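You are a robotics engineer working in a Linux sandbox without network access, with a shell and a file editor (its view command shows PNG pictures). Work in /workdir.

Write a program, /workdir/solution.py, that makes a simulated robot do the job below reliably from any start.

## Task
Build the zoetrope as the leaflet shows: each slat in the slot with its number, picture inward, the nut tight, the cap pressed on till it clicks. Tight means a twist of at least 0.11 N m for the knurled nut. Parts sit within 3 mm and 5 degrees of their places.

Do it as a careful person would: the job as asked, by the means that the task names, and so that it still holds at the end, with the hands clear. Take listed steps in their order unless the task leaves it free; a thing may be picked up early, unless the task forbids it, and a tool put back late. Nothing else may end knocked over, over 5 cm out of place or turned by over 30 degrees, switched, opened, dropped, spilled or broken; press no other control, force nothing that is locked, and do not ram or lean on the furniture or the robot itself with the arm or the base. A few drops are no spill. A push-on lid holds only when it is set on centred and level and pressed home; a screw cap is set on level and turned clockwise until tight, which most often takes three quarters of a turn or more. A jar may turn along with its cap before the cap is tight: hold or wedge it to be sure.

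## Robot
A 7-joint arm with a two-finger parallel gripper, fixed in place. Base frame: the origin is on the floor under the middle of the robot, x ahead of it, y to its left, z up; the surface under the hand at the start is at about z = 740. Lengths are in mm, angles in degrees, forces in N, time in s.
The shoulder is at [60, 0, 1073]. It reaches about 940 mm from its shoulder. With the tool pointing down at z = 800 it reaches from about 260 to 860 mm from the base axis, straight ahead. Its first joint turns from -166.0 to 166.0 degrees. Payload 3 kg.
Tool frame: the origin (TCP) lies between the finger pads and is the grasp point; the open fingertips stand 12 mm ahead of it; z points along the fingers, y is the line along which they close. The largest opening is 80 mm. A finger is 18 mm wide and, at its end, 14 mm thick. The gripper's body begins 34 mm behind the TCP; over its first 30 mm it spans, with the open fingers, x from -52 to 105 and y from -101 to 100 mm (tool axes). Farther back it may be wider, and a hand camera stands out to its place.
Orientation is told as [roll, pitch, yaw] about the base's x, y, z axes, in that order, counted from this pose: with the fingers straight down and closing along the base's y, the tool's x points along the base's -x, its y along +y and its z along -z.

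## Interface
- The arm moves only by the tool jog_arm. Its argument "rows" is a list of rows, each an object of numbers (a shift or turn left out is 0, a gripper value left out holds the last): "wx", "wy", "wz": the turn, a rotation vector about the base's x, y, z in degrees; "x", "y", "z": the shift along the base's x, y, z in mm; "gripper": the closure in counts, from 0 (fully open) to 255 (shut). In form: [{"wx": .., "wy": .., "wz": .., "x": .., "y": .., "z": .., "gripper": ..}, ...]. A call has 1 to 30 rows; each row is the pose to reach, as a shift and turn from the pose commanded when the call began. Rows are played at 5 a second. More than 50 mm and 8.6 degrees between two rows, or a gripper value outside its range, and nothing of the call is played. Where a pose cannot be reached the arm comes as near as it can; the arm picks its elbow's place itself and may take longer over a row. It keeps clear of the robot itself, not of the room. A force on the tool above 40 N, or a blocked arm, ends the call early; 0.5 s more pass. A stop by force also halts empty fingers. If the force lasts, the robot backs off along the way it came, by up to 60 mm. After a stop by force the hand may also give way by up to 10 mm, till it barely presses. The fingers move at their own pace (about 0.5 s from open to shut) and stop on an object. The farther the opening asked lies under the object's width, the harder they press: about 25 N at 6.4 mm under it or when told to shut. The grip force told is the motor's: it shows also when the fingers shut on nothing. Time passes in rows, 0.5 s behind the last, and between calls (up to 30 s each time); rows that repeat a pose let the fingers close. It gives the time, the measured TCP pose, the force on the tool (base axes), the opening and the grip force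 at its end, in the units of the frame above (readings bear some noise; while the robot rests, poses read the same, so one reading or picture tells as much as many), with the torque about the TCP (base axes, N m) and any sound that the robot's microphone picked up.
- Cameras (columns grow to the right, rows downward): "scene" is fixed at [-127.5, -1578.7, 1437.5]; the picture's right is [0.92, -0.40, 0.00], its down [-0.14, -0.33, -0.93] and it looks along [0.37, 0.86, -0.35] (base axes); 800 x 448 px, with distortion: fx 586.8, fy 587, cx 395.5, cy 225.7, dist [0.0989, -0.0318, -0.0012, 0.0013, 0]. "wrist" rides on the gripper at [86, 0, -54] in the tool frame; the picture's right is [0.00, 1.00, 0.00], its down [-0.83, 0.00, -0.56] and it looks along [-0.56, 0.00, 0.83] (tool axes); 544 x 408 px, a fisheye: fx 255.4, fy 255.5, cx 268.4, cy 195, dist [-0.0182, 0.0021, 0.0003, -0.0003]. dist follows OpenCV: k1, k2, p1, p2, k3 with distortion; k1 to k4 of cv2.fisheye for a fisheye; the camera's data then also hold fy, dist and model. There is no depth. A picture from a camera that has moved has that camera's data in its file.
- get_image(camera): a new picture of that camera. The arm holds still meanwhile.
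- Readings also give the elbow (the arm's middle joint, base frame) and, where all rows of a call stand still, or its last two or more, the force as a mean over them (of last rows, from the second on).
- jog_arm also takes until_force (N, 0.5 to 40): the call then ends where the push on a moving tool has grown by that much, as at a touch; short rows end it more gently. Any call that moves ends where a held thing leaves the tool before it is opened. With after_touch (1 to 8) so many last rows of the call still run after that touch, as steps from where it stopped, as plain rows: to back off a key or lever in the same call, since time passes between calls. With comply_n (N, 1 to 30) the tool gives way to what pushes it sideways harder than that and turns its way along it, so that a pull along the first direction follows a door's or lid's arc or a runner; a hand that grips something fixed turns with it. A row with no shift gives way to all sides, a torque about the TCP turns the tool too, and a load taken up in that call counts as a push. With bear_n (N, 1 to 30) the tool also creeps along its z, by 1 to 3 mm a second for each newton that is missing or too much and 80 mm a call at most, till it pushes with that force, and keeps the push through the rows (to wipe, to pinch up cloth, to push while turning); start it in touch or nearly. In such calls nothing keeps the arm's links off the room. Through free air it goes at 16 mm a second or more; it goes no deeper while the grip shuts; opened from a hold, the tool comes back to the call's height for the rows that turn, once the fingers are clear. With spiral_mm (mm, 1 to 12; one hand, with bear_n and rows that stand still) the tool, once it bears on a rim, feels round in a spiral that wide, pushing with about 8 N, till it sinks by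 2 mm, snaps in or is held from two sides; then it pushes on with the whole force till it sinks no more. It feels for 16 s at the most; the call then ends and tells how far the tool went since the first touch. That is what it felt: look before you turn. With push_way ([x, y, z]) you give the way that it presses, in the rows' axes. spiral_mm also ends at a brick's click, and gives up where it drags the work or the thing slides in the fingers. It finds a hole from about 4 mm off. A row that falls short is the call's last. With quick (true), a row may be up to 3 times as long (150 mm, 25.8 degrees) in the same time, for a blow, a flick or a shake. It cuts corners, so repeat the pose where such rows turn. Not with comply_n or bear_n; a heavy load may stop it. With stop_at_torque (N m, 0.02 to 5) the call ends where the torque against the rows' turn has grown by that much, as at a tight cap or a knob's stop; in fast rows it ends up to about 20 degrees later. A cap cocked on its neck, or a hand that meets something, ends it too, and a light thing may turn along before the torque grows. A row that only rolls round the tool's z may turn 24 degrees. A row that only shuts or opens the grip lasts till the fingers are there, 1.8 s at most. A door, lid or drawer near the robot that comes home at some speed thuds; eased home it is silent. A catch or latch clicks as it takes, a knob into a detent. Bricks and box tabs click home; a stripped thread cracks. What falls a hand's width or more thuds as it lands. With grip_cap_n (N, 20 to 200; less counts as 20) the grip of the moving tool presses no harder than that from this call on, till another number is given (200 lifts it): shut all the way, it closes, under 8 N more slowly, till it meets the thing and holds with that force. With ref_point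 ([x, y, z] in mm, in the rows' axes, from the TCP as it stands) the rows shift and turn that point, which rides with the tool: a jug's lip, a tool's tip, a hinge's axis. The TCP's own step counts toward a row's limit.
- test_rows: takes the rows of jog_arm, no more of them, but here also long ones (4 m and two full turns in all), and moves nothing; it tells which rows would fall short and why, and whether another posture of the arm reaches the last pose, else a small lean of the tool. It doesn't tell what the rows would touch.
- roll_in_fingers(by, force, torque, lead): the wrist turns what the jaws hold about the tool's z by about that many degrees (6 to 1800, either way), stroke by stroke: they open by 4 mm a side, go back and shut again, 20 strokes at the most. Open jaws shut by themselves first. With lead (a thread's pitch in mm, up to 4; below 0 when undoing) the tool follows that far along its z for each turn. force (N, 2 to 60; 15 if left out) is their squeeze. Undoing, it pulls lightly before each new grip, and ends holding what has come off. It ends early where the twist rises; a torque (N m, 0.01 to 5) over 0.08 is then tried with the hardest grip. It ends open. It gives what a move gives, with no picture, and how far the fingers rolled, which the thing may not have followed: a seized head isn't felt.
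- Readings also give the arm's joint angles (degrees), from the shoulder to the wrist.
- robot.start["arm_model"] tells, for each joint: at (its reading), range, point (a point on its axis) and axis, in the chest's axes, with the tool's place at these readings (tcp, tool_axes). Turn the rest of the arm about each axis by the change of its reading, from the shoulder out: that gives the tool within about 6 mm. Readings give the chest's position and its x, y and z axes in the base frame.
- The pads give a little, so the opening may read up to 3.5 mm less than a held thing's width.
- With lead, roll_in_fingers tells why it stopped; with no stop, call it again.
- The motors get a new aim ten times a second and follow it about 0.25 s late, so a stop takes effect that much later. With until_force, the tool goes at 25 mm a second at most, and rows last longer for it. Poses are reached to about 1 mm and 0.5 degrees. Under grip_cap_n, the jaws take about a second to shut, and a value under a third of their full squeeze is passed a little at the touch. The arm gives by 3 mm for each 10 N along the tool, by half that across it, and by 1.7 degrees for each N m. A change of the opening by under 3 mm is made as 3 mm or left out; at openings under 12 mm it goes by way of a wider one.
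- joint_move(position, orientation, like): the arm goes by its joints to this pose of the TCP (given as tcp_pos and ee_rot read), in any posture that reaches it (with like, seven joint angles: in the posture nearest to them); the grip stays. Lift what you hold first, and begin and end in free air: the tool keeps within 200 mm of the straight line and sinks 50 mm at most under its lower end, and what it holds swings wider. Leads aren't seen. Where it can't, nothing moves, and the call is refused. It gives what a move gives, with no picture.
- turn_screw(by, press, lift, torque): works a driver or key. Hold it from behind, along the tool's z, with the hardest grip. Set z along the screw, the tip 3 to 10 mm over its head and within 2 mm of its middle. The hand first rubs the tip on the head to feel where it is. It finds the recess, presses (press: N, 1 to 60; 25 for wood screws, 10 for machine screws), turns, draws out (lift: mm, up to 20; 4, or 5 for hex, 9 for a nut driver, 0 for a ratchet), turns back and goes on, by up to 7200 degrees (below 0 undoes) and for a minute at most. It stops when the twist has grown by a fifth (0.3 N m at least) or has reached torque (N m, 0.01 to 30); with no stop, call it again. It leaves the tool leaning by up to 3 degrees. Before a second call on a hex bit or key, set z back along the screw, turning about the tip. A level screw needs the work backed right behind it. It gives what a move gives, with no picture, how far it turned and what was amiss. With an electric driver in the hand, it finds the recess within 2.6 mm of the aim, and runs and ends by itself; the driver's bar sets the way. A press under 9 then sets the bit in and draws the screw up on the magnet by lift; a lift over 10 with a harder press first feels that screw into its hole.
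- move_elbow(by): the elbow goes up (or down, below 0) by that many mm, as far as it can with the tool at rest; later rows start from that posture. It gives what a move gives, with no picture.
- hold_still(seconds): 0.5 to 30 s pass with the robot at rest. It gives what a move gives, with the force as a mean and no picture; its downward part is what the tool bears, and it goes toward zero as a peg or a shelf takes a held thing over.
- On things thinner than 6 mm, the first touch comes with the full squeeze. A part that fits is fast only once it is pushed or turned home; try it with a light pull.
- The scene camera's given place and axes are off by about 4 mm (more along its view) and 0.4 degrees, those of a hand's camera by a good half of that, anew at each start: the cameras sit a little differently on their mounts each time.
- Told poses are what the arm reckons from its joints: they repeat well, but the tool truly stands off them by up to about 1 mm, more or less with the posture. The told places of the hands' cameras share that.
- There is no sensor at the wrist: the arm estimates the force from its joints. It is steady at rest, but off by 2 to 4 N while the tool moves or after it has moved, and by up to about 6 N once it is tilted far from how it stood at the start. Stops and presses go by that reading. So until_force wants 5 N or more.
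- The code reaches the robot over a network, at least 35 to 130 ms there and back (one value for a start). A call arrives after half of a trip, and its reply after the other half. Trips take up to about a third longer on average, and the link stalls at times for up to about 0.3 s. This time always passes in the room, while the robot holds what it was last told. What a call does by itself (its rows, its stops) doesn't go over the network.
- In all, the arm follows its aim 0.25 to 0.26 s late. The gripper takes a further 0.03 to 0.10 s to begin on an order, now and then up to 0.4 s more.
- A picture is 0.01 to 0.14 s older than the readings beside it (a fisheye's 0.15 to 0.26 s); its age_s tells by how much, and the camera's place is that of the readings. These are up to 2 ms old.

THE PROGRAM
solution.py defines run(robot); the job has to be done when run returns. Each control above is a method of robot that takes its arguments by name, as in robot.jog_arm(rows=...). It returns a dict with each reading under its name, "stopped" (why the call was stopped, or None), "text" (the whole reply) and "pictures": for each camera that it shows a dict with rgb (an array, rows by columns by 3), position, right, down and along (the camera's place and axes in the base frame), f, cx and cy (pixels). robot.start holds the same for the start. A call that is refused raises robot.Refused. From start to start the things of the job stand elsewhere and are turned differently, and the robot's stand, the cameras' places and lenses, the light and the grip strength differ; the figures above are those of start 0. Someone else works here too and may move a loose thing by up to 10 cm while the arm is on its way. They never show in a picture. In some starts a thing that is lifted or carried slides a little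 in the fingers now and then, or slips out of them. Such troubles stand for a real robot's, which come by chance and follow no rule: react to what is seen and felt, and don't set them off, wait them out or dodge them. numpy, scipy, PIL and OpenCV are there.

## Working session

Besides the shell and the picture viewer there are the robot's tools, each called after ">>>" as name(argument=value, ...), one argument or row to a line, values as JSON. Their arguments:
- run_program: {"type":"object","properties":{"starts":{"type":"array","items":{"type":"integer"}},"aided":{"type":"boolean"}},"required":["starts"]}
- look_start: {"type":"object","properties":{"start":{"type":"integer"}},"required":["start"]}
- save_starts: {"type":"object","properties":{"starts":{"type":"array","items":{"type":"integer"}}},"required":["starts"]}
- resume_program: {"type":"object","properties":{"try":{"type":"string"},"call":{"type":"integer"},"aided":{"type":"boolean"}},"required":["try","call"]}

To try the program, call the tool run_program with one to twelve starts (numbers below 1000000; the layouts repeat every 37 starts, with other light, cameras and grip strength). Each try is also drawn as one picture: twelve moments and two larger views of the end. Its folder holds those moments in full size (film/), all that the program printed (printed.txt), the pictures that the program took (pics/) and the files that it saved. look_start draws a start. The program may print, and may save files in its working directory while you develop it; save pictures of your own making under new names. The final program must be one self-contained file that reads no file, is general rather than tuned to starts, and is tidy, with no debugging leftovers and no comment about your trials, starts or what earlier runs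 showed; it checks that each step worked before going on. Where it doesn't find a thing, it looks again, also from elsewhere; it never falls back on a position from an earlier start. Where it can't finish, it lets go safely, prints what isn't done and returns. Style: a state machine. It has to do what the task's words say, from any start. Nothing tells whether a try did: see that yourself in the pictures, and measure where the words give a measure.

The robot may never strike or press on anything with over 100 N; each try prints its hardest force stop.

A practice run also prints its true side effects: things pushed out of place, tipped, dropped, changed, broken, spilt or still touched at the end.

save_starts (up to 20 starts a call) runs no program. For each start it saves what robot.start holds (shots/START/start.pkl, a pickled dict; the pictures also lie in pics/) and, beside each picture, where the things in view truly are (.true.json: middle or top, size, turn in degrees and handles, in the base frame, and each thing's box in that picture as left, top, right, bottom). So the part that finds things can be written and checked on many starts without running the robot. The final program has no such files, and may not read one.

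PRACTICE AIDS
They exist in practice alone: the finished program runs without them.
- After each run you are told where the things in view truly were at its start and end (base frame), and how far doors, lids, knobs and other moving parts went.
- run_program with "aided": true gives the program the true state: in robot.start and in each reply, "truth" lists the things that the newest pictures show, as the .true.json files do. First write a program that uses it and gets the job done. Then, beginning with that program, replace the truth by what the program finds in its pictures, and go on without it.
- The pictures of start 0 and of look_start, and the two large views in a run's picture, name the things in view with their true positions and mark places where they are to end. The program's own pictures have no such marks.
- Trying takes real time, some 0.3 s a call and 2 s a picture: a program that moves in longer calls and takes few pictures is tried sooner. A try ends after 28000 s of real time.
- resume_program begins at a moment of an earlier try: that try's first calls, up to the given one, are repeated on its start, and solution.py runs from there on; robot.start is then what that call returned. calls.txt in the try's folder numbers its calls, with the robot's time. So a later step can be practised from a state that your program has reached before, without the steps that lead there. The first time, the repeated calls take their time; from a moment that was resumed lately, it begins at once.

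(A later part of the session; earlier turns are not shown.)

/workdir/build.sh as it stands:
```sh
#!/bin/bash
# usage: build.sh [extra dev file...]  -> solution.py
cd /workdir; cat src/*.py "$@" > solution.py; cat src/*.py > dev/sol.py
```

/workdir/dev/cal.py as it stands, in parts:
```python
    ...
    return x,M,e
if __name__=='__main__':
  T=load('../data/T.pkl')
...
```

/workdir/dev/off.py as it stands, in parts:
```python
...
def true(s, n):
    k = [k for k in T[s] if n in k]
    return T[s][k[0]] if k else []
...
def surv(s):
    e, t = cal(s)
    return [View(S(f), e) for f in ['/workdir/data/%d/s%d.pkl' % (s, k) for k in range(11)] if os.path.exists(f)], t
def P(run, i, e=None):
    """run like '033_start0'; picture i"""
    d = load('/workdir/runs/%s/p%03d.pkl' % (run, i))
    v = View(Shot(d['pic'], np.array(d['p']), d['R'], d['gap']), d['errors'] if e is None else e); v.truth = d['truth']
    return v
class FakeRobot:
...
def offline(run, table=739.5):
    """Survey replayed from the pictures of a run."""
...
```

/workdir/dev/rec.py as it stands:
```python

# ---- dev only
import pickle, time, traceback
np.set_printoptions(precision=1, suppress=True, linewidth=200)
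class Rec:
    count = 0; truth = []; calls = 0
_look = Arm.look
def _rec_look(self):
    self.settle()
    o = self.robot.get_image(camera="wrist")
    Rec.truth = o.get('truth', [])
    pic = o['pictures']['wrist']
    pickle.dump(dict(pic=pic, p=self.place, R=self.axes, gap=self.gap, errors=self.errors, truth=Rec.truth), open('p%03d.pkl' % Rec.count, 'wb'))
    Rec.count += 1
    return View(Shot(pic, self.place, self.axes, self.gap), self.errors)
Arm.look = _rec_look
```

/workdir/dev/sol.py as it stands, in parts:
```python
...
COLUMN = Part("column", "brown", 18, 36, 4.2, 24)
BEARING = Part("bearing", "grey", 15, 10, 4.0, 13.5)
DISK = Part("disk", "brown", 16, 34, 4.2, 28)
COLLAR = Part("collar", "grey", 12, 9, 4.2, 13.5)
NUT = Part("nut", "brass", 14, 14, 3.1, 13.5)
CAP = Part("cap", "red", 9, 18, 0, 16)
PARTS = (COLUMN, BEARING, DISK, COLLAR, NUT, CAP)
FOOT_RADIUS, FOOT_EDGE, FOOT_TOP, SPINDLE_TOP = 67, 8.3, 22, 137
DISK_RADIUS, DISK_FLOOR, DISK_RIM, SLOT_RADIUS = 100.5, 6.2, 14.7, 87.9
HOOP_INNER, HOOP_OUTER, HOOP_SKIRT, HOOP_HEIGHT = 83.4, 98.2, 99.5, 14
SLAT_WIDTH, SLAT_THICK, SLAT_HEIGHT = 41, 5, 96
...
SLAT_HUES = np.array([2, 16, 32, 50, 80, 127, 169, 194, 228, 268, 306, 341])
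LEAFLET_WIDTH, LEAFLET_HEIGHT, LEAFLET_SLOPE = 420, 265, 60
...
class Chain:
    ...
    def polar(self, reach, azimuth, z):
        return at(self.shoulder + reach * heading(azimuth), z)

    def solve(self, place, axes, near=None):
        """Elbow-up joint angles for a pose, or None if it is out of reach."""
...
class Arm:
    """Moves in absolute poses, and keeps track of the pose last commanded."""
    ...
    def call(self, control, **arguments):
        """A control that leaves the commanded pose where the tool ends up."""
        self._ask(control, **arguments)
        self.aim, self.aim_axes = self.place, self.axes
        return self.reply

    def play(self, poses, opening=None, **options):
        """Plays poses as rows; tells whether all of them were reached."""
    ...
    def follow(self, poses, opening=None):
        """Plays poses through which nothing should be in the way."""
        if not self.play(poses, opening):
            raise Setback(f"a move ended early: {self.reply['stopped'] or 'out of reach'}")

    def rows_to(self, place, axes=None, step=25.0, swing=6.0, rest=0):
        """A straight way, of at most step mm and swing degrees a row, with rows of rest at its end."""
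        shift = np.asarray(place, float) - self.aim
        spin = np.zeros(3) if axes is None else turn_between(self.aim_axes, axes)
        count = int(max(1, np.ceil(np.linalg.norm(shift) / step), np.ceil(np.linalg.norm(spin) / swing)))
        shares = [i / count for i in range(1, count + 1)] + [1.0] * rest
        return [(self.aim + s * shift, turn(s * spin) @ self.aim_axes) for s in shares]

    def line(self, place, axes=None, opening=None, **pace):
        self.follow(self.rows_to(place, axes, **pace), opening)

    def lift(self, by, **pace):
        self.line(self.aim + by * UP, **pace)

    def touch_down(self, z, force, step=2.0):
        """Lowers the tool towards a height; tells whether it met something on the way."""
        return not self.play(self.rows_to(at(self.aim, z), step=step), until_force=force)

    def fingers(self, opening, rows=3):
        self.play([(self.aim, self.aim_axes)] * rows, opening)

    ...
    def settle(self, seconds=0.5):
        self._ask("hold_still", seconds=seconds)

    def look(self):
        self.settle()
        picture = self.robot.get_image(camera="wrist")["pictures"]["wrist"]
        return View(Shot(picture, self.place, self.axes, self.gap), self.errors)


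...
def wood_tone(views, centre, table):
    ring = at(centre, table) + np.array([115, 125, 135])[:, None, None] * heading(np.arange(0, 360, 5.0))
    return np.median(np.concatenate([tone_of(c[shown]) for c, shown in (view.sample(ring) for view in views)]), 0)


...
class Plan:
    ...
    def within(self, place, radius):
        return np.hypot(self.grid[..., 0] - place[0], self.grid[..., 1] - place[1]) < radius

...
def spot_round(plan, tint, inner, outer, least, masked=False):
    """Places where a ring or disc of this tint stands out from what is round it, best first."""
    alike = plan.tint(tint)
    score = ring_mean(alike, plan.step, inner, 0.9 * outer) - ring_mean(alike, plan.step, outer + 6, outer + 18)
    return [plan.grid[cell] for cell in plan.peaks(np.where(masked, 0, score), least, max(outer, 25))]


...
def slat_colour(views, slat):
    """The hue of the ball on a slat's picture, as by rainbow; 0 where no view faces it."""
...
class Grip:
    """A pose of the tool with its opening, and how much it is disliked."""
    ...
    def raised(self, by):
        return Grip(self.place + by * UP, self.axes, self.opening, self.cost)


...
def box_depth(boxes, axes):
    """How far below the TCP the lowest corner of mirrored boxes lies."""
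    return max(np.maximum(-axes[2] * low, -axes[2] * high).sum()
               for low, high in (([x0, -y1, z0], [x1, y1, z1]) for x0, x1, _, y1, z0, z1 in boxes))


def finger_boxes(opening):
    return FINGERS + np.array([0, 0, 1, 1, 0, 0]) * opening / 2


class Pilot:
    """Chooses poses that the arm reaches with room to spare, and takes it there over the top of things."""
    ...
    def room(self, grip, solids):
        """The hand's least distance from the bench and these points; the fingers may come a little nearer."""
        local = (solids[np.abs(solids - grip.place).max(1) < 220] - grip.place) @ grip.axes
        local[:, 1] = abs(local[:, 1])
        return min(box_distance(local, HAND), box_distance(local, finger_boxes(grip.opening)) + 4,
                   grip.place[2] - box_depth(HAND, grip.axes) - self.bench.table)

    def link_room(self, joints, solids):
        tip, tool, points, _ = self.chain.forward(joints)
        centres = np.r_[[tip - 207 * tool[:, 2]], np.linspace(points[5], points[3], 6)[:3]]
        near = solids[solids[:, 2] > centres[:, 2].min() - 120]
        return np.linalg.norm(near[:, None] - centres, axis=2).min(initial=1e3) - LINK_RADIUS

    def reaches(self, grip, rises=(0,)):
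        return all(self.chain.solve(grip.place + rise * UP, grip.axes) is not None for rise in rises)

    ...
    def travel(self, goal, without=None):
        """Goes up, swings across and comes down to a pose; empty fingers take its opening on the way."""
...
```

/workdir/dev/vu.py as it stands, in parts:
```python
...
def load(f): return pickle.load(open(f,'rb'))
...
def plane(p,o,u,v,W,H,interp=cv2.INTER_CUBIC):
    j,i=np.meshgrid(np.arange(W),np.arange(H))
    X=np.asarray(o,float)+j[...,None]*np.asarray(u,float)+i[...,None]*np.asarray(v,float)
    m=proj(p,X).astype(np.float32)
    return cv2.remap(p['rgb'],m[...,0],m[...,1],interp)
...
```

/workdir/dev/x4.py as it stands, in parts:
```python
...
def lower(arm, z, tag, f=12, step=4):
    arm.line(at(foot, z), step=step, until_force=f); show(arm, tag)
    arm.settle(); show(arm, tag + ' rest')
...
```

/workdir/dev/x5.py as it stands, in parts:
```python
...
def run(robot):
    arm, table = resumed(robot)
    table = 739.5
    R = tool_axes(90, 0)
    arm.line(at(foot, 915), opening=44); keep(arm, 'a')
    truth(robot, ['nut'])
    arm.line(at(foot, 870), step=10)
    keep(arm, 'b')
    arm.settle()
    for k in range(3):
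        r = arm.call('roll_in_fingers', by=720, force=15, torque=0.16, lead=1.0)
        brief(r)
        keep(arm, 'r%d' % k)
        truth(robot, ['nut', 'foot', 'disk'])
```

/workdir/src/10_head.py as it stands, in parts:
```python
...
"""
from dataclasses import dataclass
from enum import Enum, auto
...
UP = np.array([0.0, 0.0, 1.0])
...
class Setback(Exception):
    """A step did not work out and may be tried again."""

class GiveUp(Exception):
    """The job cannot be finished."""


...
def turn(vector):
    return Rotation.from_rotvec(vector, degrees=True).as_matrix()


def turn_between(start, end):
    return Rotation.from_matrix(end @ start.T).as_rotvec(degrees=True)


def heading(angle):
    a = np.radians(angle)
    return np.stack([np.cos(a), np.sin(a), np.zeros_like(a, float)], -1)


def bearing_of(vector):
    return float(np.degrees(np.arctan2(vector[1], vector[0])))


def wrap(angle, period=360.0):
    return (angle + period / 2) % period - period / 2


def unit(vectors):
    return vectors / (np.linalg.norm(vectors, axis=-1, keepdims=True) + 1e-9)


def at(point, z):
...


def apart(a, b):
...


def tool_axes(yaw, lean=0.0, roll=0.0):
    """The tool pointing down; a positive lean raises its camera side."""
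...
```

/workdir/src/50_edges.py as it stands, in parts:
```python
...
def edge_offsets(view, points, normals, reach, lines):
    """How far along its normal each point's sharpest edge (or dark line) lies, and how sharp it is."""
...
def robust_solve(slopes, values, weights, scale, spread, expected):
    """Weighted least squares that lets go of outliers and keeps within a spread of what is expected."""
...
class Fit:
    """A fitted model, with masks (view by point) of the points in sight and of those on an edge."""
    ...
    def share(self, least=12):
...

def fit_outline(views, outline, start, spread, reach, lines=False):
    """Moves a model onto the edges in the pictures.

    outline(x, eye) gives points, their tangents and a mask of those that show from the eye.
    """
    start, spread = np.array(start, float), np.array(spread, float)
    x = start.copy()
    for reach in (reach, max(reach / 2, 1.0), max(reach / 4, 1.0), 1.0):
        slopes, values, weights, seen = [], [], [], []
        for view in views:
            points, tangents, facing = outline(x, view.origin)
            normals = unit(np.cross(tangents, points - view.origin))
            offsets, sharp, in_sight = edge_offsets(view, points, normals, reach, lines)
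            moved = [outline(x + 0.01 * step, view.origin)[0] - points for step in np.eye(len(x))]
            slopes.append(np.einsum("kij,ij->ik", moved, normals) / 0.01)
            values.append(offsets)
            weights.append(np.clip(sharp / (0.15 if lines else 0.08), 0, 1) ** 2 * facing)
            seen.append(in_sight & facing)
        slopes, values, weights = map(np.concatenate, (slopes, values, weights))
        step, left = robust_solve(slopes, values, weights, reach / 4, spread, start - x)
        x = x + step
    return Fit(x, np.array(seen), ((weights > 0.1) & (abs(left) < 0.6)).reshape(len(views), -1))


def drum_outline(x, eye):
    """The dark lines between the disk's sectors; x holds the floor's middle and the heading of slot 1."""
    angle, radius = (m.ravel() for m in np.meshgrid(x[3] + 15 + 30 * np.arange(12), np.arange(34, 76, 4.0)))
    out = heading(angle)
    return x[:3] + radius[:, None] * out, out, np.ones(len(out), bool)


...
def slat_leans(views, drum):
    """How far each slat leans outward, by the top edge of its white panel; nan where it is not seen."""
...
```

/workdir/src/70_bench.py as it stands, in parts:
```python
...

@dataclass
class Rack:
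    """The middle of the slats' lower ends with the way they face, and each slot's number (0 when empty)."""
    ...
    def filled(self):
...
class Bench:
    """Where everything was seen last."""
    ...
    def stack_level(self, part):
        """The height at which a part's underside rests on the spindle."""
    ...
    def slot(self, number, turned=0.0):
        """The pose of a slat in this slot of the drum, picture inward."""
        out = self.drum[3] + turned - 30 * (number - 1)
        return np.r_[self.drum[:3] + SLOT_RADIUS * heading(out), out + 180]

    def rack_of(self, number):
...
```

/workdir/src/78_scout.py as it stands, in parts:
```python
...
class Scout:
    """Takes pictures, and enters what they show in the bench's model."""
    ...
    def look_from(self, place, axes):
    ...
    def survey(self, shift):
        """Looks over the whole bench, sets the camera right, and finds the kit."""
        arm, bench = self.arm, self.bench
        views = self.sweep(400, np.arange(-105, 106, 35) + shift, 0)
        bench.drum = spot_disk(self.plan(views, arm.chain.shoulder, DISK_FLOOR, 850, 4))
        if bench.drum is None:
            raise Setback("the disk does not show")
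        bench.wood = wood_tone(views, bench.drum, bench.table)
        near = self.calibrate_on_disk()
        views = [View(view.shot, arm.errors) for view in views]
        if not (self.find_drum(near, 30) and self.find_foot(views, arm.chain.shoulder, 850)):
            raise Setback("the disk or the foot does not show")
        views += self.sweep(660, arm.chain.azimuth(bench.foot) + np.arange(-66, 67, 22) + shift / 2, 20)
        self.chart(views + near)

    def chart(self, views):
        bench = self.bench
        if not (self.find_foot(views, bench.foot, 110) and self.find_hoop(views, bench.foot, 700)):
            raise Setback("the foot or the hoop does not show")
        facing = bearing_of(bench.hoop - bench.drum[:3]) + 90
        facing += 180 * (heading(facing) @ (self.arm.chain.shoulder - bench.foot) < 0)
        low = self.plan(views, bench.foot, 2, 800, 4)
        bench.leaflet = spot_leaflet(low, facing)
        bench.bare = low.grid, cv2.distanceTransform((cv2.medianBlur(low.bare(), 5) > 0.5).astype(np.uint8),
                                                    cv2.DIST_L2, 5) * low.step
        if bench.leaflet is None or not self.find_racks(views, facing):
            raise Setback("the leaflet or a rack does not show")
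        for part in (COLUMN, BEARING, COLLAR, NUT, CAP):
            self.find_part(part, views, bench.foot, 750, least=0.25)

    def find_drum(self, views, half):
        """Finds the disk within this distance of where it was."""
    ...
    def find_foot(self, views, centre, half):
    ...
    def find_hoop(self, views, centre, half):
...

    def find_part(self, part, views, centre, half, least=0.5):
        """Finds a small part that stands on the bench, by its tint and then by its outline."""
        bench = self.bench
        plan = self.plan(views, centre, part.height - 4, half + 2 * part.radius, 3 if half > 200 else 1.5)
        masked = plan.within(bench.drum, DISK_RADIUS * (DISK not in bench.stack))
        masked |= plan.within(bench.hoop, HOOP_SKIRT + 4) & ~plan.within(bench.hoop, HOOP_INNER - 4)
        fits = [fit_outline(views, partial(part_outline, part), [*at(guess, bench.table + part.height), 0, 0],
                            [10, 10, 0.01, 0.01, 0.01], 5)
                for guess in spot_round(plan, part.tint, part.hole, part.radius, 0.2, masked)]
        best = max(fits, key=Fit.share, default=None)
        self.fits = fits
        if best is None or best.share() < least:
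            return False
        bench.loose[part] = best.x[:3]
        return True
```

```bash
cd /workdir && python3 - <<'E'
s=open('src/50_edges.py').read()
a=s.index('def fit_outline'); b=s.index('def drum_outline')
s=s[:a]+'''def fit_outline(views, outline, start, spread, reach, lines=False):
    """Moves a model onto the edges in the pictures.

    outline(x, eye) gives points, their tangents and a mask of those that show from the eye.
    """
    start, spread = np.array(start, float), np.array(spread, float)
    x = start.copy()
    slack = 0.3 + min(np.linalg.norm(view.origin - x[:3]) for view in views) / 350
    for reach in np.maximum(reach / np.array([1, 2, 4, 8]), 1.6 * slack):
        slopes, values, weights, seen = [], [], [], []
        for view in views:
            points, tangents, facing = outline(x, view.origin)
            normals = unit(np.cross(tangents, points - view.origin))
            offsets, sharp, in_sight = edge_offsets(view, points, normals, reach, lines)
            moved = [outline(x + 0.01 * step, view.origin)[0] - points for step in np.eye(len(x))]
            slopes.append(np.clip(np.einsum("kij,ij->ik", moved, normals) / 0.01, -5, 5))
            values.append(offsets)
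            weights.append(np.clip(sharp / (0.15 if lines else 0.08), 0, 1) ** 2 * facing)
            seen.append(in_sight & facing)
        slopes, values, weights = map(np.concatenate, (slopes, values, weights))
        step, left = robust_solve(slopes, values, weights, reach / 4, spread, start - x)
        x = x + step
    return Fit(x, np.array(seen), ((weights > 0.1) & (abs(left) < slack)).reshape(len(views), -1))


'''+s[b:]
open('src/50_edges.py','w').write(s)
s=open('src/78_scout.py').read()
s=s.replace("self.chart(views + near)","self.chart(views)")
s=s.replace('''        for part in (COLUMN, BEARING, COLLAR, NUT, CAP):
            self.find_part(part, views, bench.foot, 750, least=0.25)
''','''        low, high = (self.plan(views, bench.foot, height, 750, 3) for height in (10, 30))
        for part in (COLUMN, BEARING, COLLAR, NUT, CAP):
            self.find_part(part, views, high if part is COLUMN else low, least=0.25)
''')
a=s.index('    def find_part')
s=s[:a]+'''    def find_part(self, part, views, plan, least):
        """Finds a small part that stands on the bench, by its tint and then by its outline."""
        bench = self.bench
        masked = plan.within(bench.drum, DISK_RADIUS * (DISK not in bench.stack))
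        masked |= plan.within(bench.hoop, HOOP_SKIRT + 4) & ~plan.within(bench.hoop, HOOP_INNER - 4)
        depth, side = ((plan.grid - bench.leaflet[:3]) @ heading(bench.leaflet[3] + a) for a in (0, 90))
        masked |= (depth < 0) & (abs(side) < LEAFLET_WIDTH / 2)
        fits = [fit_outline(views, partial(part_outline, part), [*at(guess, bench.table + part.height), 0, 0],
                            [10, 10, 0.01, 0.01, 0.01], 5)
                for guess in spot_round(plan, part.tint, part.hole, part.radius, 0.2, masked)]
        best = max(fits, key=Fit.share, default=None)
        self.fits = fits
        if best is None or best.share() < least:
            return False
        bench.loose[part] = best.x[:3]
        return True

    def refind(self, thing, views, half):
        """Finds a part, the foot or the hoop within this distance of where it was."""
        bench = self.bench
        if thing is DISK:
            return self.find_drum(views, half)
        if thing == "foot":
            return self.find_foot(views, bench.foot, half)
        if thing == "hoop":
            return self.find_hoop(views, bench.hoop, half)
        plan = self.plan(views, bench.loose[thing], thing.height - 4, half + 2 * thing.radius, 3 if half > 60 else 1.5)
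        return self.find_part(thing, views, plan, 0.35 if half > 60 else 0.5)

    def look_over(self, place, height, spins=(0, -120)):
        """Views from above a place, with the hand turned in several ways."""
        azimuth = self.arm.chain.azimuth(place)
        return [self.look_from(at(place, self.bench.table + height), tool_axes(azimuth - spin)) for spin in spins]

    def search(self, thing, place):
        """Looks for a thing from farther and farther up."""
        views = []
        for height, spins, half in ((230, (60, -120), 150), (320, (0, -90, -180), 350)):
            views += self.look_over(place, height, spins)
            if self.refind(thing, views, half):
                return
        raise Lost(f"the {getattr(thing, 'name', thing)} is not where it was")

    def check_slat(self, view, number):
        """Measures a slat in its rack anew; None if it does not show there."""
        rack, index = self.bench.rack_of(number)
        fit = fit_outline([view], partial(rack_outline, rack.filled()), rack.pose, [5, 5, 0.01, 1], 5)
        own = fit_outline([view], slat_outline, Rack(fit.x, []).slot(index), [0.5, 0.5, 0.01, 0.3], 2)
        colour = slat_colour([view], own.x)
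        self.fits = fit, own, colour
        if own.share() < 0.5 or abs(colour) < 0.08 or abs(wrap(np.degrees(np.angle(colour)) - SLAT_HUES[number - 1])) > 25:
            return None
        rack.pose = fit.x
        return own.x


'''
open('src/78_scout.py','w').write(s)
h=open('src/10_head.py').read().replace('''class GiveUp''','''class Lost(Setback):
    """A thing does not show where it was."""


class GiveUp''')
open('src/10_head.py','w').write(h)
E
cat > src/80_job.py <<'E'
# ---------------------------------------------------------------- ways to take hold

YAWS = np.arange(0, 360, 15.0)
SLAT_GRIP = SLAT_HEIGHT - 8
HOOP_GRIP = 17


def part_grips(part, place, table):
    """Grips across a round part; leaning ones reach farther and nearer."""
    opening = 2 * part.radius + 16
    for yaw, lean in product(YAWS, (0, 10, -10, 20, 28, 36)):
        axes = tool_axes(yaw, lean)
        height = max(part.grip, box_depth(finger_boxes(opening), axes) + 1.5)
        yield Grip(at(place, table + height), axes, opening, 40 * (lean != 0) + abs(lean))


def slat_grip(pose, side, lean):
    """A grip on the faces of an upright slat, with the camera to one side, leaning in the slat's plane."""
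    return Grip(pose[:3] + SLAT_GRIP * UP, tool_axes(pose[3] + 90 * side, lean), 22, abs(lean))


def pinch_grips(pose):
    """Grips on the very top of a seated slat, which may lean across it."""
    for side, roll in product((1, -1), (0, 10, -10, 20, -20, 28, -28)):
        axes = tool_axes(pose[3] + 90 * side, 0, roll)
        yield Grip(pose[:3] + (SLAT_HEIGHT - 3) * UP - 8 * axes[:, 2], axes, 24, 2 * abs(roll))


def hoop_grips(place, table):
    for out, side in product(YAWS, (1, -1)):
        yield Grip(at(place + (HOOP_INNER + HOOP_OUTER) / 2 * heading(out), table + HOOP_GRIP), tool_axes(out + 90 * side), 34)


def is_upright(axes):
    return axes[2, 2] < -0.995


# ---------------------------------------------------------------- the job

class State(Enum):
    SURVEY = auto()
    CHOOSE = auto()
    FETCH_PART = auto()
    BRING_NEARER = auto()
    THREAD_PART = auto()
    TIGHTEN_NUT = auto()
    PRESS_CAP = auto()
    FETCH_SLAT = auto()
    SEAT_SLAT = auto()
    TURN_DRUM = auto()
    STRAIGHTEN = auto()
    FETCH_HOOP = auto()
    SEAT_HOOP = auto()
    INSPECT = auto()
    RECOVER = auto()
    DONE = auto()


class Job:
    """The state machine: each state is a method of its name that returns the next state."""

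    def __init__(self, robot):
        self.arm, self.bench = Arm(robot), Bench()
        self.pilot = Pilot(self.arm, self.bench)
        self.scout = Scout(self.arm, self.bench, self.pilot)
        self.surveys = 0
        self.held = None
        self.style = None

    def run(self):
        state = State.SURVEY
        while state is not State.DONE:
            state = self.step(state)

    def step(self, state):
        return getattr(self, state.name.lower())()

    @property
    def part(self):
        return PARTS[len(self.bench.stack)]

    @property
    def number(self):
        return min(set(range(1, 13)) - self.bench.seated)

    def survey(self):
        self.surveys += 1
        self.scout.survey(17 * (1 - self.surveys % 2))
        return State.CHOOSE

    def choose(self):
        if len(self.bench.stack) < len(PARTS):
            return State.FETCH_PART
        return State.FETCH_SLAT if len(self.bench.seated) < 12 else State.STRAIGHTEN

    # Holding and letting go

    def take(self, grip, width, middle, half, drop):
        """Goes down to a grip, shuts the fingers on a thing of this width, and lifts it a little."""
        arm = self.arm
        arm.line(at(grip.place, arm.aim[2]), grip.axes, grip.opening)
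        if arm.touch_down(grip.place[2], 12, step=5):
            raise Setback("the fingers met something on their way down")
        arm.line(grip.place, rest=1)
        arm.fingers(0)
        if not -4.5 < arm.gap - width < 2.5:
            raise Setback(f"the fingers shut to {arm.gap:.1f} mm instead of {width} mm")
        offset = middle - arm.place
        self.held = offset @ arm.axes
        self.pilot.load = arm.axes.T, np.array([[*(offset[0] + [-half, half]), *(offset[1] + [-half, half]), -drop, 10]])
        arm.lift(24, step=8)
        self.check_hold()

    def check_hold(self):
        if self.arm.gap < 2.5:
            raise Setback("the fingers hold nothing")

    def release(self, opening, rise, rows=3, step=8.0):
        self.arm.fingers(opening, rows)
        self.held = self.pilot.load = None
        self.arm.lift(rise, step=step)

    def feel_in(self, bottom, enough, force, shifts):
        """Lowers what is held towards a height; where it lands too high, tries again a little to the sides."""
        arm = self.arm
        middle = arm.aim
        for shift in shifts:
            arm.line(at(middle + arm.aim_axes @ [*shift, 0], arm.aim[2]), step=3, rest=2)
            touched = arm.touch_down(bottom, force)
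            self.check_hold()
            if not touched or arm.place[2] < enough:
                return
            arm.lift(4)
        raise Setback("it does not go in")

    # The parts on the spindle

    def fetch_part(self):
        arm, bench, part = self.arm, self.bench, self.part
        if part is not DISK and part not in bench.loose:
            raise Lost(f"the {part.name} has not been seen")
        spot = lambda: bench.drum[:3] if part is DISK else bench.loose[part]
        planned = spot()
        grip = self.pilot.choose(self.near_first(part_grips(part, planned, bench.table)), part, rises=(0, 45))
        if grip is None:
            raise GiveUp(f"there is no way to take hold of the {part.name}")
        self.pilot.travel(grip.raised(45), part)
        if not self.scout.refind(part, [arm.look()], 30):
            self.scout.search(part, planned)
            return State.FETCH_PART
        if apart(spot(), planned) > 5:
            return State.FETCH_PART
        grip.place = at(spot(), grip.place[2])
        self.take(grip, 2 * part.radius, at(spot(), bench.table), DISK_RADIUS if part is DISK else part.radius,
                  grip.place[2] - bench.table)
        self.held[1] = 0
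        self.style = grip
        return State.THREAD_PART if is_upright(grip.axes) else State.BRING_NEARER

    def near_first(self, grips):
        """The same grips, with a small cost for turning the hand."""
        return [replace(grip, cost=grip.cost + np.linalg.norm(turn_between(self.arm.aim_axes, grip.axes)) / 60)
                for grip in grips]

    def bring_nearer(self):
        """Sets a part that could only be taken leaning down where it can be taken upright."""
        arm, bench, pilot, part = self.arm, self.bench, self.pilot, self.part
        radius = DISK_RADIUS if part is DISK else part.radius
        solids = bench.solids(part)
        grid, margin = (layer[::5, ::5] for layer in bench.bare)
        reach = np.linalg.norm((grid - arm.chain.shoulder)[..., :2], axis=-1)
        spots = grid[(margin > 45) & (reach > 370) & (reach < 740)]
        for spot in sorted(spots, key=lambda place: apart(place, arm.place)):
            if np.linalg.norm((solids - spot)[:, :2], axis=1).min() < radius + 55:
                continue
            spins = (turn([0, 0, spin]) for spin in range(-180, 180, 30))
            down = pilot.choose(self.near_first(replace(self.style, place=at(spot, self.style.place[2] + 0.7),
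                                                        axes=spin @ self.style.axes) for spin in spins), part, (0, 45))
            again = down and pilot.choose(list(part_grips(part, spot, bench.table)), part, (0, 45))
            if again and is_upright(again.axes):
                break
        else:
            raise GiveUp(f"there is no free place for the {part.name}")
        pilot.travel(down.raised(14), part)
        self.check_hold()
        arm.touch_down(down.place[2], 8)
        self.release(down.opening, 45)
        if part is DISK:
            bench.drum[:2] = spot[:2]
        else:
            bench.loose[part] = at(spot, bench.table + part.height)
        return State.FETCH_PART

    def over_spindle(self, axes, gap):
        return at(self.bench.foot, self.bench.table + SPINDLE_TOP + gap) - axes @ self.held

    def thread_part(self):
        arm, bench, part = self.arm, self.bench, self.part
        grips = [Grip(self.over_spindle(tool_axes(yaw), 14), tool_axes(yaw), 2 * part.radius + 14) for yaw in YAWS]
        for grip in grips:
            spin = turn_between(self.style.axes, grip.axes)[2]
            grip.cost = -8 * self.easy_slats(spin) if part is DISK else abs(wrap(bearing_of(grip.axes[:, 0]) - arm.chain.azimuth(bench.foot) - 180 - 45)) / 10
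        hover = self.pilot.choose([grip.raised(-35) for grip in grips], part, rises=(-30, 0, 35))
        if hover is None:
            raise GiveUp("the spindle is out of reach")
        self.pilot.travel(hover.raised(35), part)
        view = arm.look()
        self.check_hold()
        if part is not DISK and not self.find_spindle([view]):
            raise Setback("the foot is not where it was")
        self.note_in_hand(view)
        arm.line(self.over_spindle(hover.axes, 3), step=6)
        below = -(hover.axes @ self.held)[2]
        rest = bench.stack_level(part) + below
        if part is CAP:
            return State.PRESS_CAP
        if part is NUT:
            self.feel_in(rest, bench.table + SPINDLE_TOP + below - 8, 8, SEARCH)
            return State.TIGHTEN_NUT
        bottom = max(rest + 1.5, bench.table + SPINDLE_TOP - 32)
        self.feel_in(bottom, bottom + 3, 10, SEARCH)
        self.release(hover.opening, bench.table + SPINDLE_TOP + 40 - arm.aim[2], step=15)
        if part is DISK:
            bench.drum[:3] = at(bench.foot, bench.stack_level(DISK) + DISK_FLOOR)
        bench.loose.pop(part, None)
        bench.stack.append(part)
        self.find_spindle([arm.look()])
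        return State.CHOOSE

    def note_in_hand(self, view):
        pass

    def find_spindle(self, views):
        if DISK not in self.bench.stack:
            return self.scout.refind("foot", views, 20)
        found = self.scout.refind(DISK, views, 20)
        if found:
            self.bench.foot = at(self.bench.drum, self.bench.foot[2])
        return found

    def tighten_nut(self):
        arm, bench = self.arm, self.bench
        for _ in range(5):
            reply = arm.call("roll_in_fingers", by=720, force=15, torque=0.16, lead=1.0)
            if "rose to the torque" in reply["text"]:
                break
        else:
            raise Setback("the nut does not get tight")
        arm.line(at(bench.foot, arm.aim[2]))
        arm.fingers(0)
        before = arm.moment[2]
        for _ in range(4):
            arm.line(arm.aim, turn([0, 0, -2.5]) @ arm.aim_axes, rest=2)
            arm.settle()
            print("twist", arm.moment[2] - before, arm.moment, arm.place)
            if arm.moment[2] - before > 0.22:
                break
        self.release(2 * NUT.radius + 14, 50)
        bench.loose.pop(NUT, None)
        bench.stack.append(NUT)
        self.find_spindle([arm.look()])
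        return State.CHOOSE

    def press_cap(self):
        arm, bench = self.arm, self.bench
        below = -(arm.aim_axes @ self.held)[2]
        home = bench.table + SPINDLE_TOP - 9 + below
        self.feel_in(home - 3, home + 4, 8, SEARCH)
        for _ in range(14):
            arm.play(arm.rows_to(arm.aim - 1.2 * UP, rest=2))
            if "snap" in arm.reply["text"] or "click" in arm.reply["text"]:
                break
        else:
            raise Setback("the cap does not click")
        print("cap", arm.place, arm.force)
        arm.line(at(arm.aim, arm.place[2]))
        self.release(2 * CAP.radius + 14, 40)
        bench.loose.pop(CAP, None)
        bench.stack.append(CAP)
        self.find_spindle([arm.look()])
        return State.CHOOSE

    # The slats

    def slat_styles(self, number):
        """The sides and leans with which a slat can be taken from its rack, best first."""
        rack, index = self.bench.rack_of(number)
        return [(side, lean) for lean, side in product((0, 10, -10, 20, 28), (1, -1))
                if self.pilot.choose([slat_grip(rack.slot(index), side, lean)], number, rises=(0, 110))]

    def slat_style(self, number, styles, slot):
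        return next((style for style in styles if self.pilot.reaches(slat_grip(slot, *style), (0, 25))), None)

    def easy_slats(self, turned, most=12):
        """How many of the next slats could go in one after another with the drum turned by this much."""
        bench = self.bench
        drum = np.r_[at(bench.foot, bench.stack_level(DISK) + DISK_FLOOR), bench.drum[3] + turned]
        for count, number in enumerate(range(self.number, 13)):
            if not all(self.slat_style(number, self.styles(number), slot_pose(drum, number, spin)) for spin in (-5, 5)):
                return count
        return 13 - self.number

    def styles(self, number):
        cache = self.__dict__.setdefault("_styles", {})
        if (number, self.number) not in cache:
            cache[number, self.number] = self.slat_styles(number)
        return cache[number, self.number]

    def fetch_slat(self):
        arm, bench, number = self.arm, self.bench, self.number
        styles = self.slat_styles(number)
        if not styles:
            raise GiveUp(f"slat {number} is out of reach")
        style = self.slat_style(number, styles, bench.slot(number))
        if style is None:
            return State.TURN_DRUM
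        rack, index = bench.rack_of(number)
        grip, front = slat_grip(rack.slot(index), *style), heading(rack.pose[3])
        stands = [Grip(grip.place + 90 * front + rise * UP, grip.axes, grip.opening, rise / 10) for rise in (45, 75, 105, 135)]
        stand = self.pilot.choose(stands)
        if stand is None:
            raise GiveUp(f"there is no place from which to look at slat {number}")
        self.pilot.travel(stand)
        pose = self.scout.check_slat(arm.look(), number)
        if pose is None:
            raise Lost(f"slat {number} is not where it was")
        grip = slat_grip(pose, *style)
        self.pilot.travel(grip.raised(30), number)
        self.style = style
        self.take(grip, SLAT_THICK, pose[:3], SLAT_WIDTH / 2, SLAT_GRIP)
        self.held[1] = 0
        rack.numbers[index] = 0
        return State.SEAT_SLAT

    def over_slot(self, gap):
        slot = self.bench.slot(self.number)
        grip = slat_grip(slot, *self.style)
        return replace(grip, place=slot[:3] + gap * UP - grip.axes @ self.held)

    def seat_slat(self):
        arm, bench = self.arm, self.bench
        rim = DISK_RIM - DISK_FLOOR
        self.pilot.travel(self.over_slot(rim + 10))
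        view = arm.look()
        self.check_hold()
        if not self.find_spindle([view]):
            raise Setback("the drum is not where it was")
        self.note_in_hand(view)
        above = self.over_slot(rim + 4)
        arm.line(above.place, above.axes, step=4, swing=2)
        floor = self.over_slot(0).place[2]
        self.feel_in(floor + 3, floor + 4.5, 7, SLOT_SEARCH)
        arm.line(at(arm.aim, floor + 0.5), step=1, rest=3)
        if arm.place[2] > floor + 2.5:
            raise Setback("the slat does not go down")
        self.release(8.5, 24, rows=8, step=6)
        bench.seated.add(self.number)
        return State.CHOOSE

    def turn_drum(self):
        """Turns the drum by a seated slat, so that the next slots come within reach."""
        gains = sorted(((self.easy_slats(by) - abs(by) / 100, by) for by in range(-165, 166, 15) if by), reverse=True)
        for gain, by in gains:
            if self.easy_slats(by) and self.turn_by(by):
                return State.CHOOSE
        raise GiveUp("the drum cannot be turned as the next slat needs it")

    def turn_by(self, by):
        arm, bench, pilot = self.arm, self.bench, self.pilot
        arc = lambda number, side, step: [slat_grip(bench.slot(number, angle), side, 0)
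                                          for angle in np.linspace(0, by, int(abs(by) / step) + 2)]
        for number, side in product(sorted(bench.seated, reverse=True), (1, -1)):
            grips = arc(number, side, 10)
            if all(pilot.reaches(grip) for grip in grips) and all(pilot.choose([grip], number) for grip in grips[:1]):
                break
        else:
            return False
        pilot.travel(grips[0].raised(35))
        if not self.find_spindle([arm.look()]):
            raise Setback("the drum is not where it was")
        grips = arc(number, side, 3)
        arm.line(grips[0].raised(25).place, grips[0].axes)
        arm.line(grips[0].place, step=8, rest=1)
        arm.fingers(0)
        self.check_hold()
        arm.follow([(grip.place, grip.axes) for grip in grips + 2 * grips[-1:]])
        self.release(8.5, 24, rows=8, step=6)
        bench.drum[3] += by
        arm.lift(25)
        self.find_spindle([arm.look()])
        return True

    def drum_views(self):
        views = self.scout.look_over(self.bench.drum[:3], 260, (90, -90))
        if not self.find_spindle(views):
            raise Setback("the drum is not where it was")
        return views

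    def straighten(self):
        """Pinches the tops of slats that lean, since the hoop only goes over upright ones."""
        arm, bench = self.arm, self.bench
        leans = slat_leans(self.drum_views(), bench.drum)
        print("leans", leans)
        if np.isnan(leans).any():
            raise Setback("a slat does not show in the drum")
        crooked = [int(k) + 1 for k in np.flatnonzero(abs(leans) > 2)]
        for number in crooked:
            grip = self.pilot.choose(self.near_first(pinch_grips(bench.slot(number))), number, rises=(0, 30))
            if grip is None:
                if not any(self.turn_by(by) for by in (90, -90, 60, -60)):
                    raise GiveUp(f"slat {number} is out of reach")
                break
            self.pilot.travel(grip.raised(25))
            arm.line(grip.place, step=10, rest=1)
            slant = np.arccos(-grip.axes[2, 2])
            arm.fingers(6.2 * np.cos(slant) + 6 * np.sin(slant), 8)
            arm.lift(12, step=4)
        return State.STRAIGHTEN if crooked else State.FETCH_HOOP

    # The hoop

    def fetch_hoop(self):
        arm, bench = self.arm, self.bench
        planned = bench.hoop
        grip = self.pilot.choose(self.near_first(hoop_grips(planned, bench.table)), "hoop", rises=(0, 80))
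        if grip is None:
            raise GiveUp("there is no way to take hold of the hoop")
        self.pilot.travel(grip.raised(80), "hoop")
        if not self.scout.refind("hoop", [arm.look()], 30):
            self.scout.search("hoop", planned)
            return State.FETCH_HOOP
        if apart(bench.hoop, planned) > 5:
            return State.FETCH_HOOP
        grip.place = grip.place + at(bench.hoop - planned, 0)
        self.take(grip, HOOP_OUTER - HOOP_INNER, bench.hoop, HOOP_SKIRT, HOOP_GRIP + 15)
        self.style = grip
        return State.SEAT_HOOP

    def seat_hoop(self):
        arm, bench = self.arm, self.bench
        top = at(bench.drum, bench.drum[2] + SLAT_HEIGHT + 3)
        grips = [Grip(top + 24 * UP - tool_axes(yaw) @ self.held, tool_axes(yaw), 24) for yaw in YAWS]
        for grip in grips:
            grip.cost = abs(apart(grip.place, arm.chain.shoulder) - 540) / 20
        self.pilot.travel(self.pilot.choose(self.near_first(grips), "hoop", rises=(-24, 0)), "hoop")
        expected = top + 24 * UP
        for gap in (19, 15):
            view = arm.look()
            self.check_hold()
            self.find_spindle([view])
            fit = fit_outline([view], hoop_outline, [*expected, 0, 0], [10, 10, 10, 5, 5], 7)
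            print("hoop in hand", fit.x, fit.share())
            level = turn([-fit.x[3], -fit.x[4], 0])
            expected = at(bench.drum, top[2] + gap)
            arm.line(expected + level @ (arm.aim - fit.x[:3]), level @ arm.aim_axes, step=3, swing=1, rest=2)
        arm.lift(2.8 - 15, step=1.5, rest=2)
        self.release(24, 40, rows=5)
        bench.hoop = top
        return State.INSPECT

    def inspect(self):
        bench = self.bench
        views = self.drum_views()
        fit = fit_outline(views, hoop_outline, [*bench.hoop + 3 * UP, 0, 0], [10, 10, 10, 5, 5], 7)
        print("final", fit.x - np.r_[bench.hoop, 0, 0], fit.share(), slat_leans(views, bench.drum))
        return State.DONE


SEARCH = [(0, 0), (0.9, 0), (-0.9, 0), (0, 0.9), (0, -0.9), (1.8, 0), (-1.8, 0), (1.2, 1.2), (-1.2, -1.2), (1.2, -1.2), (-1.2, 1.2)]
SLOT_SEARCH = [(0, 0), (1.5, 0), (-1.5, 0), (0, 1.2), (0, -1.2), (3, 0), (-3, 0)]


E
python3 - <<'E'
h=open('/workdir/src/10_head.py').read().replace('import dataclass','import dataclass, replace')
open('/workdir/src/10_head.py','w').write(h)
s=open('/workdir/src/70_bench.py').read()
s=s.replace('''        """The pose of a slat in this slot of the drum, picture inward."""
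        out = self.drum[3] + turned - 30 * (number - 1)
        return np.r_[self.drum[:3] + SLOT_RADIUS * heading(out), out + 180]
''','''        return slot_pose(self.drum, number, turned)
''')
s=s.replace('''@dataclass
class Rack''','''def slot_pose(drum, number, turned=0.0):
    """The pose of a slat in this slot of the drum, picture inward."""
    out = drum[3] + turned - 30 * (number - 1)
    return np.r_[drum[:3] + SLOT_RADIUS * heading(out), out + 180]


@dataclass
class Rack''')
open('/workdir/src/70_bench.py','w').write(s)
E
cat > dev/y2.py <<'E'
def tr(name):
    return [t for t in Rec.truth if name in t['name']]
def note_in_hand(self, view):
    arm, bench = self.arm, self.bench
    if len(bench.stack) < 6:
        part = self.part
        top = arm.place + arm.axes @ self.held + part.height * UP
        a = fit_outline([view], partial(part_outline, part), [*top, 0, 0], [5, 5, .01, .01, .01], 4)
        b = fit_outline([view], partial(part_outline, part), [*top, 0, 0], [5, 5, 5, 8, 8], 4)
        t = tr(part.name)
        print('   hand', part.name, self.held, 'gap', arm.gap, 'fix', (a.x[:3] - top) @ arm.axes, '%.2f' % a.share(), 'free', (b.x[:3] - top) @ arm.axes, b.x[3:], '%.2f' % b.share(),
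              'true', [((t['centre'] + part.height / 2 * UP - top) @ arm.axes, t.get('tilt')) for t in t], 'foot', bench.foot[:2])
    else:
        mid = arm.place + arm.axes @ self.held + 48 * UP
        t = min(tr('slat'), key=lambda t: np.linalg.norm(t['centre'] - mid), default=None)
        print('   hand', self.number, self.style, self.held, 'gap', arm.gap, 'true', t and ((t['centre'] - mid) @ arm.axes, t.get('tilt')), 'drum', bench.drum)
Job.note_in_hand = note_in_hand
_step = Job.step
def step(self, state):
    print('%s t=%.0f p=%d' % (state.name, self.arm.reply['t'], Rec.count))
    return _step(self, state)
Job.step = step
_td = Arm.touch_down
def td(self, z, force, step=2.0):
    r = _td(self, z, force, step)
    if r: print('   touch', self.place, 'aim z %.1f' % z, self.force, self.reply['stopped'][:40] if self.reply['stopped'] else None)
    return r
Arm.touch_down = td
def run(robot):
    job = Job(robot)
    try:
        job.run()
    except (Setback, GiveUp) as e:
        print('FAILED', repr(e), job.arm.place, job.arm.gap, 'p', Rec.count)
        if isinstance(e, Setback):
            job.arm.settle(2); job.arm.look(); print([(t['name'][-6:], t['centre'], t.get('tilt')) for t in Rec.truth if t.get('tilt')])
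E
./build.sh dev/rec.py dev/y2.py; cd dev; cat > t9.py <<'E'
from off import *
for s in map(int, sys.argv[1:]) if len(sys.argv)>1 else range(37):
    vs, t = surv(s); t0 = time.time()
    job = Job(FakeRobot(s)); b = job.bench; b.table = t
    d=np.array(true(s,'disk')[0]['centre']); b.drum = np.r_[at(d, t+6.2), 0]; b.wood = wood_tone(vs, d, t); b.foot = at(true(s,'foot')[0]['centre'], t+8.3)
    job.scout.find_drum(vs, 30)
    try: job.scout.chart(vs)
    except Setback as e: print(s, e); continue
    pickle.dump(b, open('/workdir/data/%d/bench.pkl' % s, 'wb'))
    print(s, [p.name for p in b.loose], '%.1f' % (time.time() - t0))
E
python3 t9.py 2>&1 | grep -v "'column', 'bearing', 'collar', 'nut', 'cap'"
```

```text
4 the leaflet or a rack does not show
9 the leaflet or a rack does not show
21 the leaflet or a rack does not show
25 the leaflet or a rack does not show
36 the leaflet or a rack does not show
```

```bash
cd /workdir/dev; cat > t10.py <<'E'
from off import *
for s in map(int, sys.argv[1:]) if len(sys.argv)>1 else range(37):
    f='/workdir/data/%d/bench.pkl' % s
    if not os.path.exists(f): continue
    job = Job(FakeRobot(s)); b = load(f); job.bench = job.pilot.bench = job.scout.bench = b; pl = job.pilot; t0=time.time()
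    b.loose = {next(q for q in PARTS if q.name == p.name): v for p, v in b.loose.items()}
    line = '%d' % s
    for part in PARTS:
        p = b.drum[:3] if part is DISK else b.loose[part]
        g = pl.choose(list(part_grips(part, p, b.table)), part, (0, 45))
        if g is None: line += ' %s NONE r%d' % (part.name, apart(p, (60,0)))
        elif not is_upright(g.axes) or pl.room(g, b.solids(part)) < 12: line += ' %s l%d c%d r%d' % (part.name, round(np.degrees(np.arccos(-g.axes[2,2]))), pl.room(g, b.solids(part)), apart(p, (60,0)))
        b.stack.append(part); b.loose.pop(part, None)
        if part is DISK: b.drum[:3] = at(b.foot, b.stack_level(DISK) + DISK_FLOOR)
    gains = [job.easy_slats(a) for a in range(0, 360, 15)]; b.drum[3] += 15 * np.argmax(gains)
    line += ' | first %d' % max(gains)
    for n in range(1, 13):
        st = job.slat_styles(n)
        rack, i = b.rack_of(n)
        if not st: line += ' s%d NONE r%d' % (n, apart(rack.slot(i), (60, 0)))
        elif st[0][1]: line += ' s%d%s' % (n, st[0])
        if st and not job.slat_style(n, st, b.slot(n)):
            by = max(range(-165, 166, 15), key=lambda by: job.easy_slats(by) - abs(by) / 100); line += ' turn%d@%d' % (by, n); b.drum[3] += by
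        rack.numbers[i] = 0; b.seated.add(n)
    line += ' | nopinch %s' % [n for n in range(1, 13) if not pl.choose(list(pinch_grips(b.slot(n))), n, (0, 30))]
    print(line, '%.0fs' % (time.time() - t0), flush=True)
E
python3 t10.py
```

```text
0 column l0 c11 r572 collar l0 c11 r738 | first 12 | nopinch [] 6s
1 collar NONE r653 nut NONE r795 | first 6 s2(1, 28) s6(-1, 10) s7 NONE r846 s11(1, 10) | nopinch [] 4s
2 | first 12 | nopinch [] 6s
3 bearing l36 c11 r842 collar NONE r828 | first 12 | nopinch [] 5s
5 bearing l20 c14 r836 nut l10 c31 r796 | first 12 | nopinch [] 4s
6 nut l10 c30 r803 | first 12 s12 NONE r656 | nopinch [] 5s
7 | first 12 s6(-1, 10) | nopinch [] 5s
8 | first 12 | nopinch [] 6s
10 bearing l20 c37 r826 | first 12 s7(-1, -10) | nopinch [] 6s
11 | first 12 s12 NONE r638 | nopinch [] 4s
12 | first 12 | nopinch [] 4s
13 | first 12 | nopinch [] 4s
14 collar l20 c7 r673 nut l10 c26 r799 | first 12 | nopinch [] 5s
15 | first 12 s5(-1, 28) | nopinch [] 5s
16 collar l20 c36 r833 nut l10 c5 r799 | first 11 turn-30@12 | nopinch [] 6s
17 | first 12 | nopinch [] 5s
18 | first 12 s5(-1, 28) s9(1, 10) | nopinch [] 4s
19 cap l10 c29 r805 | first 6 s2(1, 20) s7 NONE r847 s12 NONE r656 | nopinch [] 3s
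20 nut l36 c17 r394 | first 12 s12(1, 10) | nopinch [] 6s
22 bearing l10 c44 r806 | first 12 s7(-1, -10) | nopinch [] 6s
23 nut l10 c24 r290 | first 12 | nopinch [] 5s
24 column NONE r881 nut NONE r875 cap l36 c17 r514 | first 12 s6(-1, 20) s10(-1, 10) | nopinch [] 5s
26 | first 12 | nopinch [] 6s
27 bearing NONE r856 nut l0 c4 r709 | first 12 | nopinch [] 6s
28 | first 12 | nopinch [] 8s
29 column NONE r868 | first 12 s7(-1, -10) | nopinch [] 6s
30 collar l10 c22 r802 | first 12 | nopinch [] 6s
31 | first 12 | nopinch [] 5s
32 | first 5 s3(-1, 10) s6 NONE r861 s10(-1, 20) | nopinch [] 3s
33 bearing l10 c7 r814 | first 12 | nopinch [] 6s
34 bearing l0 c8 r725 collar l0 c8 r405 | first 12 | nopinch [] 4s
35 cap l20 c30 r851 | first 12 s6(-1, 20) s10(-1, 10) s12(1, 28) | nopinch [] 4s
```

```bash
cd /workdir/dev; cat > t11.py <<'E'
from off import *
def setup(s):
    job = Job(FakeRobot(s)); b = load('/workdir/data/%d/bench.pkl' % s); job.bench = job.pilot.bench = job.scout.bench = b
    b.loose = {next(q for q in PARTS if q.name == p.name): v for p, v in b.loose.items()}
    return job, b, job.pilot
def upto(b, part):
    for p in PARTS[:PARTS.index(part)] if part else PARTS:
        b.stack.append(p); b.loose.pop(p, None)
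        if p is DISK: b.drum[:3] = at(b.foot, b.stack_level(DISK) + DISK_FLOOR)
if __name__ == '__main__':
  for s, part in [(1,COLLAR),(1,NUT),(3,COLLAR),(24,COLUMN),(24,NUT),(27,BEARING),(29,COLUMN),(27,NUT),(16,NUT),(14,COLLAR),(20,NUT),(24,CAP),(33,BEARING),(34,COLLAR),(3,BEARING)]:
    job, b, pl = setup(s); upto(b, part); p = b.loose[part]; sol = b.solids(part); az = pl.chain.azimuth(p)
    res = []
    for yaw, lean, roll in product(np.arange(0, 360, 7.5), (0, 10, -10, 20, 28, 36, 44, 52, 60), (0,)):
        axes = tool_axes(yaw, lean, roll); o = 2 * part.radius + 16
        g = Grip(at(p, b.table + max(part.grip, box_depth(finger_boxes(o), axes) + 1.5)), axes, o)
        r = pl.room(g, sol)
        if r > 0 and pl.reaches(g): res.append((round(r), int(wrap(yaw - az)), lean, round(pl.link_room(pl.chain.solve(g.place, axes), sol)), pl.reaches(g, (45,))))
    rk = min(b.racks, key=lambda r: apart(r.pose, p)); 
    print(s, part.name, 'r%d' % apart(p, (60, 0)), 'foot %d' % apart(p, b.foot), 'rack d,s', ((p - rk.pose[:3]) @ turn([0,0,rk.pose[3]]))[:2].round(), 'leaf', ((p - b.leaflet[:3]) @ turn([0,0,b.leaflet[3]]))[:2].round(), 'rackrel %d' % wrap(rk.pose[3] - az - 180), len(res), sorted(res, reverse=True)[:4])
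E
python3 t11.py
```

```text
1 collar r653 foot 133 rack d,s [  68. -176.] leaf [205.  15.] rackrel 5 8 [(11, -143, 44, 103, True), (10, -135, 44, 108, True), (7, -135, 36, 101, True), (4, -135, 28, 96, True)]
1 nut r795 foot 175 rack d,s [ -72. -149.] leaf [66. 49.] rackrel 6 1 [(1, 157, 0, 58, True)]
3 collar r828 foot 543 rack d,s [-61. 173.] leaf [ 85. 531.] rackrel 35 0 []
24 column r881 foot 508 rack d,s [-151. -194.] leaf [ -42. -436.] rackrel -20 11 [(28, 178, 36, -15, True), (28, 171, 36, -14, True), (28, -173, 36, -14, True), (13, 178, 44, -22, True)]
24 nut r875 foot 349 rack d,s [-102.   43.] leaf [ 16. 308.] rackrel 28 0 []
27 bearing r856 foot 438 rack d,s [-159.   11.] leaf [ -70. -336.] rackrel -22 22 [(28, 150, 28, 8, True), (26, 157, 28, 3, True), (22, 165, 28, -1, True), (21, 165, 36, -19, True)]
29 column r868 foot 417 rack d,s [-92. -99.] leaf [  44. -331.] rackrel -30 0 []
27 nut r709 foot 330 rack d,s [-88. -54.] leaf [ 70. 147.] rackrel 18 24 [(15, 43, 28, 22, True), (14, 178, 10, 43, True), (14, 36, 28, 18, True), (13, -166, 10, 43, True)]
16 nut r799 foot 564 rack d,s [-38. 199.] leaf [ 87. 520.] rackrel 47 16 [(5, 32, -10, 53, True), (4, 145, 10, 48, True), (4, 137, 10, 48, True), (4, 130, 10, 49, True)]
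14 collar r673 foot 151 rack d,s [ -71. -222.] leaf [56. 91.] rackrel 4 10 [(7, 2, 20, 30, True), (6, -4, 20, 30, True), (5, 2, 28, 2, True), (5, -12, 20, 32, True)]
20 nut r394 foot 125 rack d,s [ 305. -136.] leaf [384. -31.] rackrel -7 42 [(17, 158, 36, 107, True), (17, -133, 36, 109, True), (17, -141, 36, 110, True), (15, -126, 36, 105, True)]
24 cap r514 foot 139 rack d,s [ 198. -165.] leaf [312.  94.] rackrel 23 57 [(18, -98, 36, 123, True), (18, -105, 36, 122, True), (18, -113, 36, 120, True), (18, -120, 36, 117, True)]
33 bearing r814 foot 430 rack d,s [-116.  -31.] leaf [ -19. -264.] rackrel -22 17 [(10, 134, 20, 33, True), (9, 141, 28, 23, True), (9, 141, 20, 30, True), (9, 134, 10, 45, True)]
34 collar r405 foot 161 rack d,s [219. 268.] leaf [361.  27.] rackrel -8 87 [(23, 126, 28, 122, True), (21, 156, 36, 129, True), (21, 149, 36, 130, True), (21, 141, 36, 130, True)]
3 bearing r842 foot 460 rack d,s [-164. -118.] leaf [ -55. -262.] rackrel -23 10 [(11, 126, 44, 7, True), (11, 126, 36, 15, True), (9, 133, 44, 5, True), (5, 133, 36, 12, True)]
```

```bash
cd /workdir
cat > dev/y3.py <<'E'
def run(robot):
    arm = Arm(robot); bench = Bench(); pilot = Pilot(arm, bench)
    p = np.array([150, -720, 1080.])
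    for i, (yaw, lean) in enumerate([(72, 0), (-18, 0), (-108, 0), (162, 0), (-108, -50)]):
        pilot.travel(Grip(p if lean == 0 else p + [-30, 0, 50], tool_axes(yaw, lean), 80)); arm.settle()
        pic = robot.get_image(camera='scene')['pictures']['scene']
        pickle.dump(dict(pic=pic, p=arm.place, R=arm.axes, q=arm.joints), open('s%d.pkl' % i, 'wb'))
    for i, (r, z, yaw, lean) in enumerate([(795, 900, 0, 0), (800, 900, 0, 0), (805, 900, 0, 0), (810, 900, 0, 0)]):
        pass
    pilot.travel(Grip(arm.chain.polar(780, -85, 900), tool_axes(-85), 80))
    for r in (795, 800, 805, 810, 820):
        arm.play(arm.rows_to(arm.chain.polar(r, -85, 900), step=5, rest=3)); print(r, apart(arm.place, arm.chain.shoulder), arm.place, arm.reply['ee_rot'], arm.joints, arm.reply['stopped'], arm.reply['text'][-200:] if 'reach' in arm.reply['text'] else '')
E
./build.sh dev/rec.py dev/y3.py
```

```text
(no output)
```

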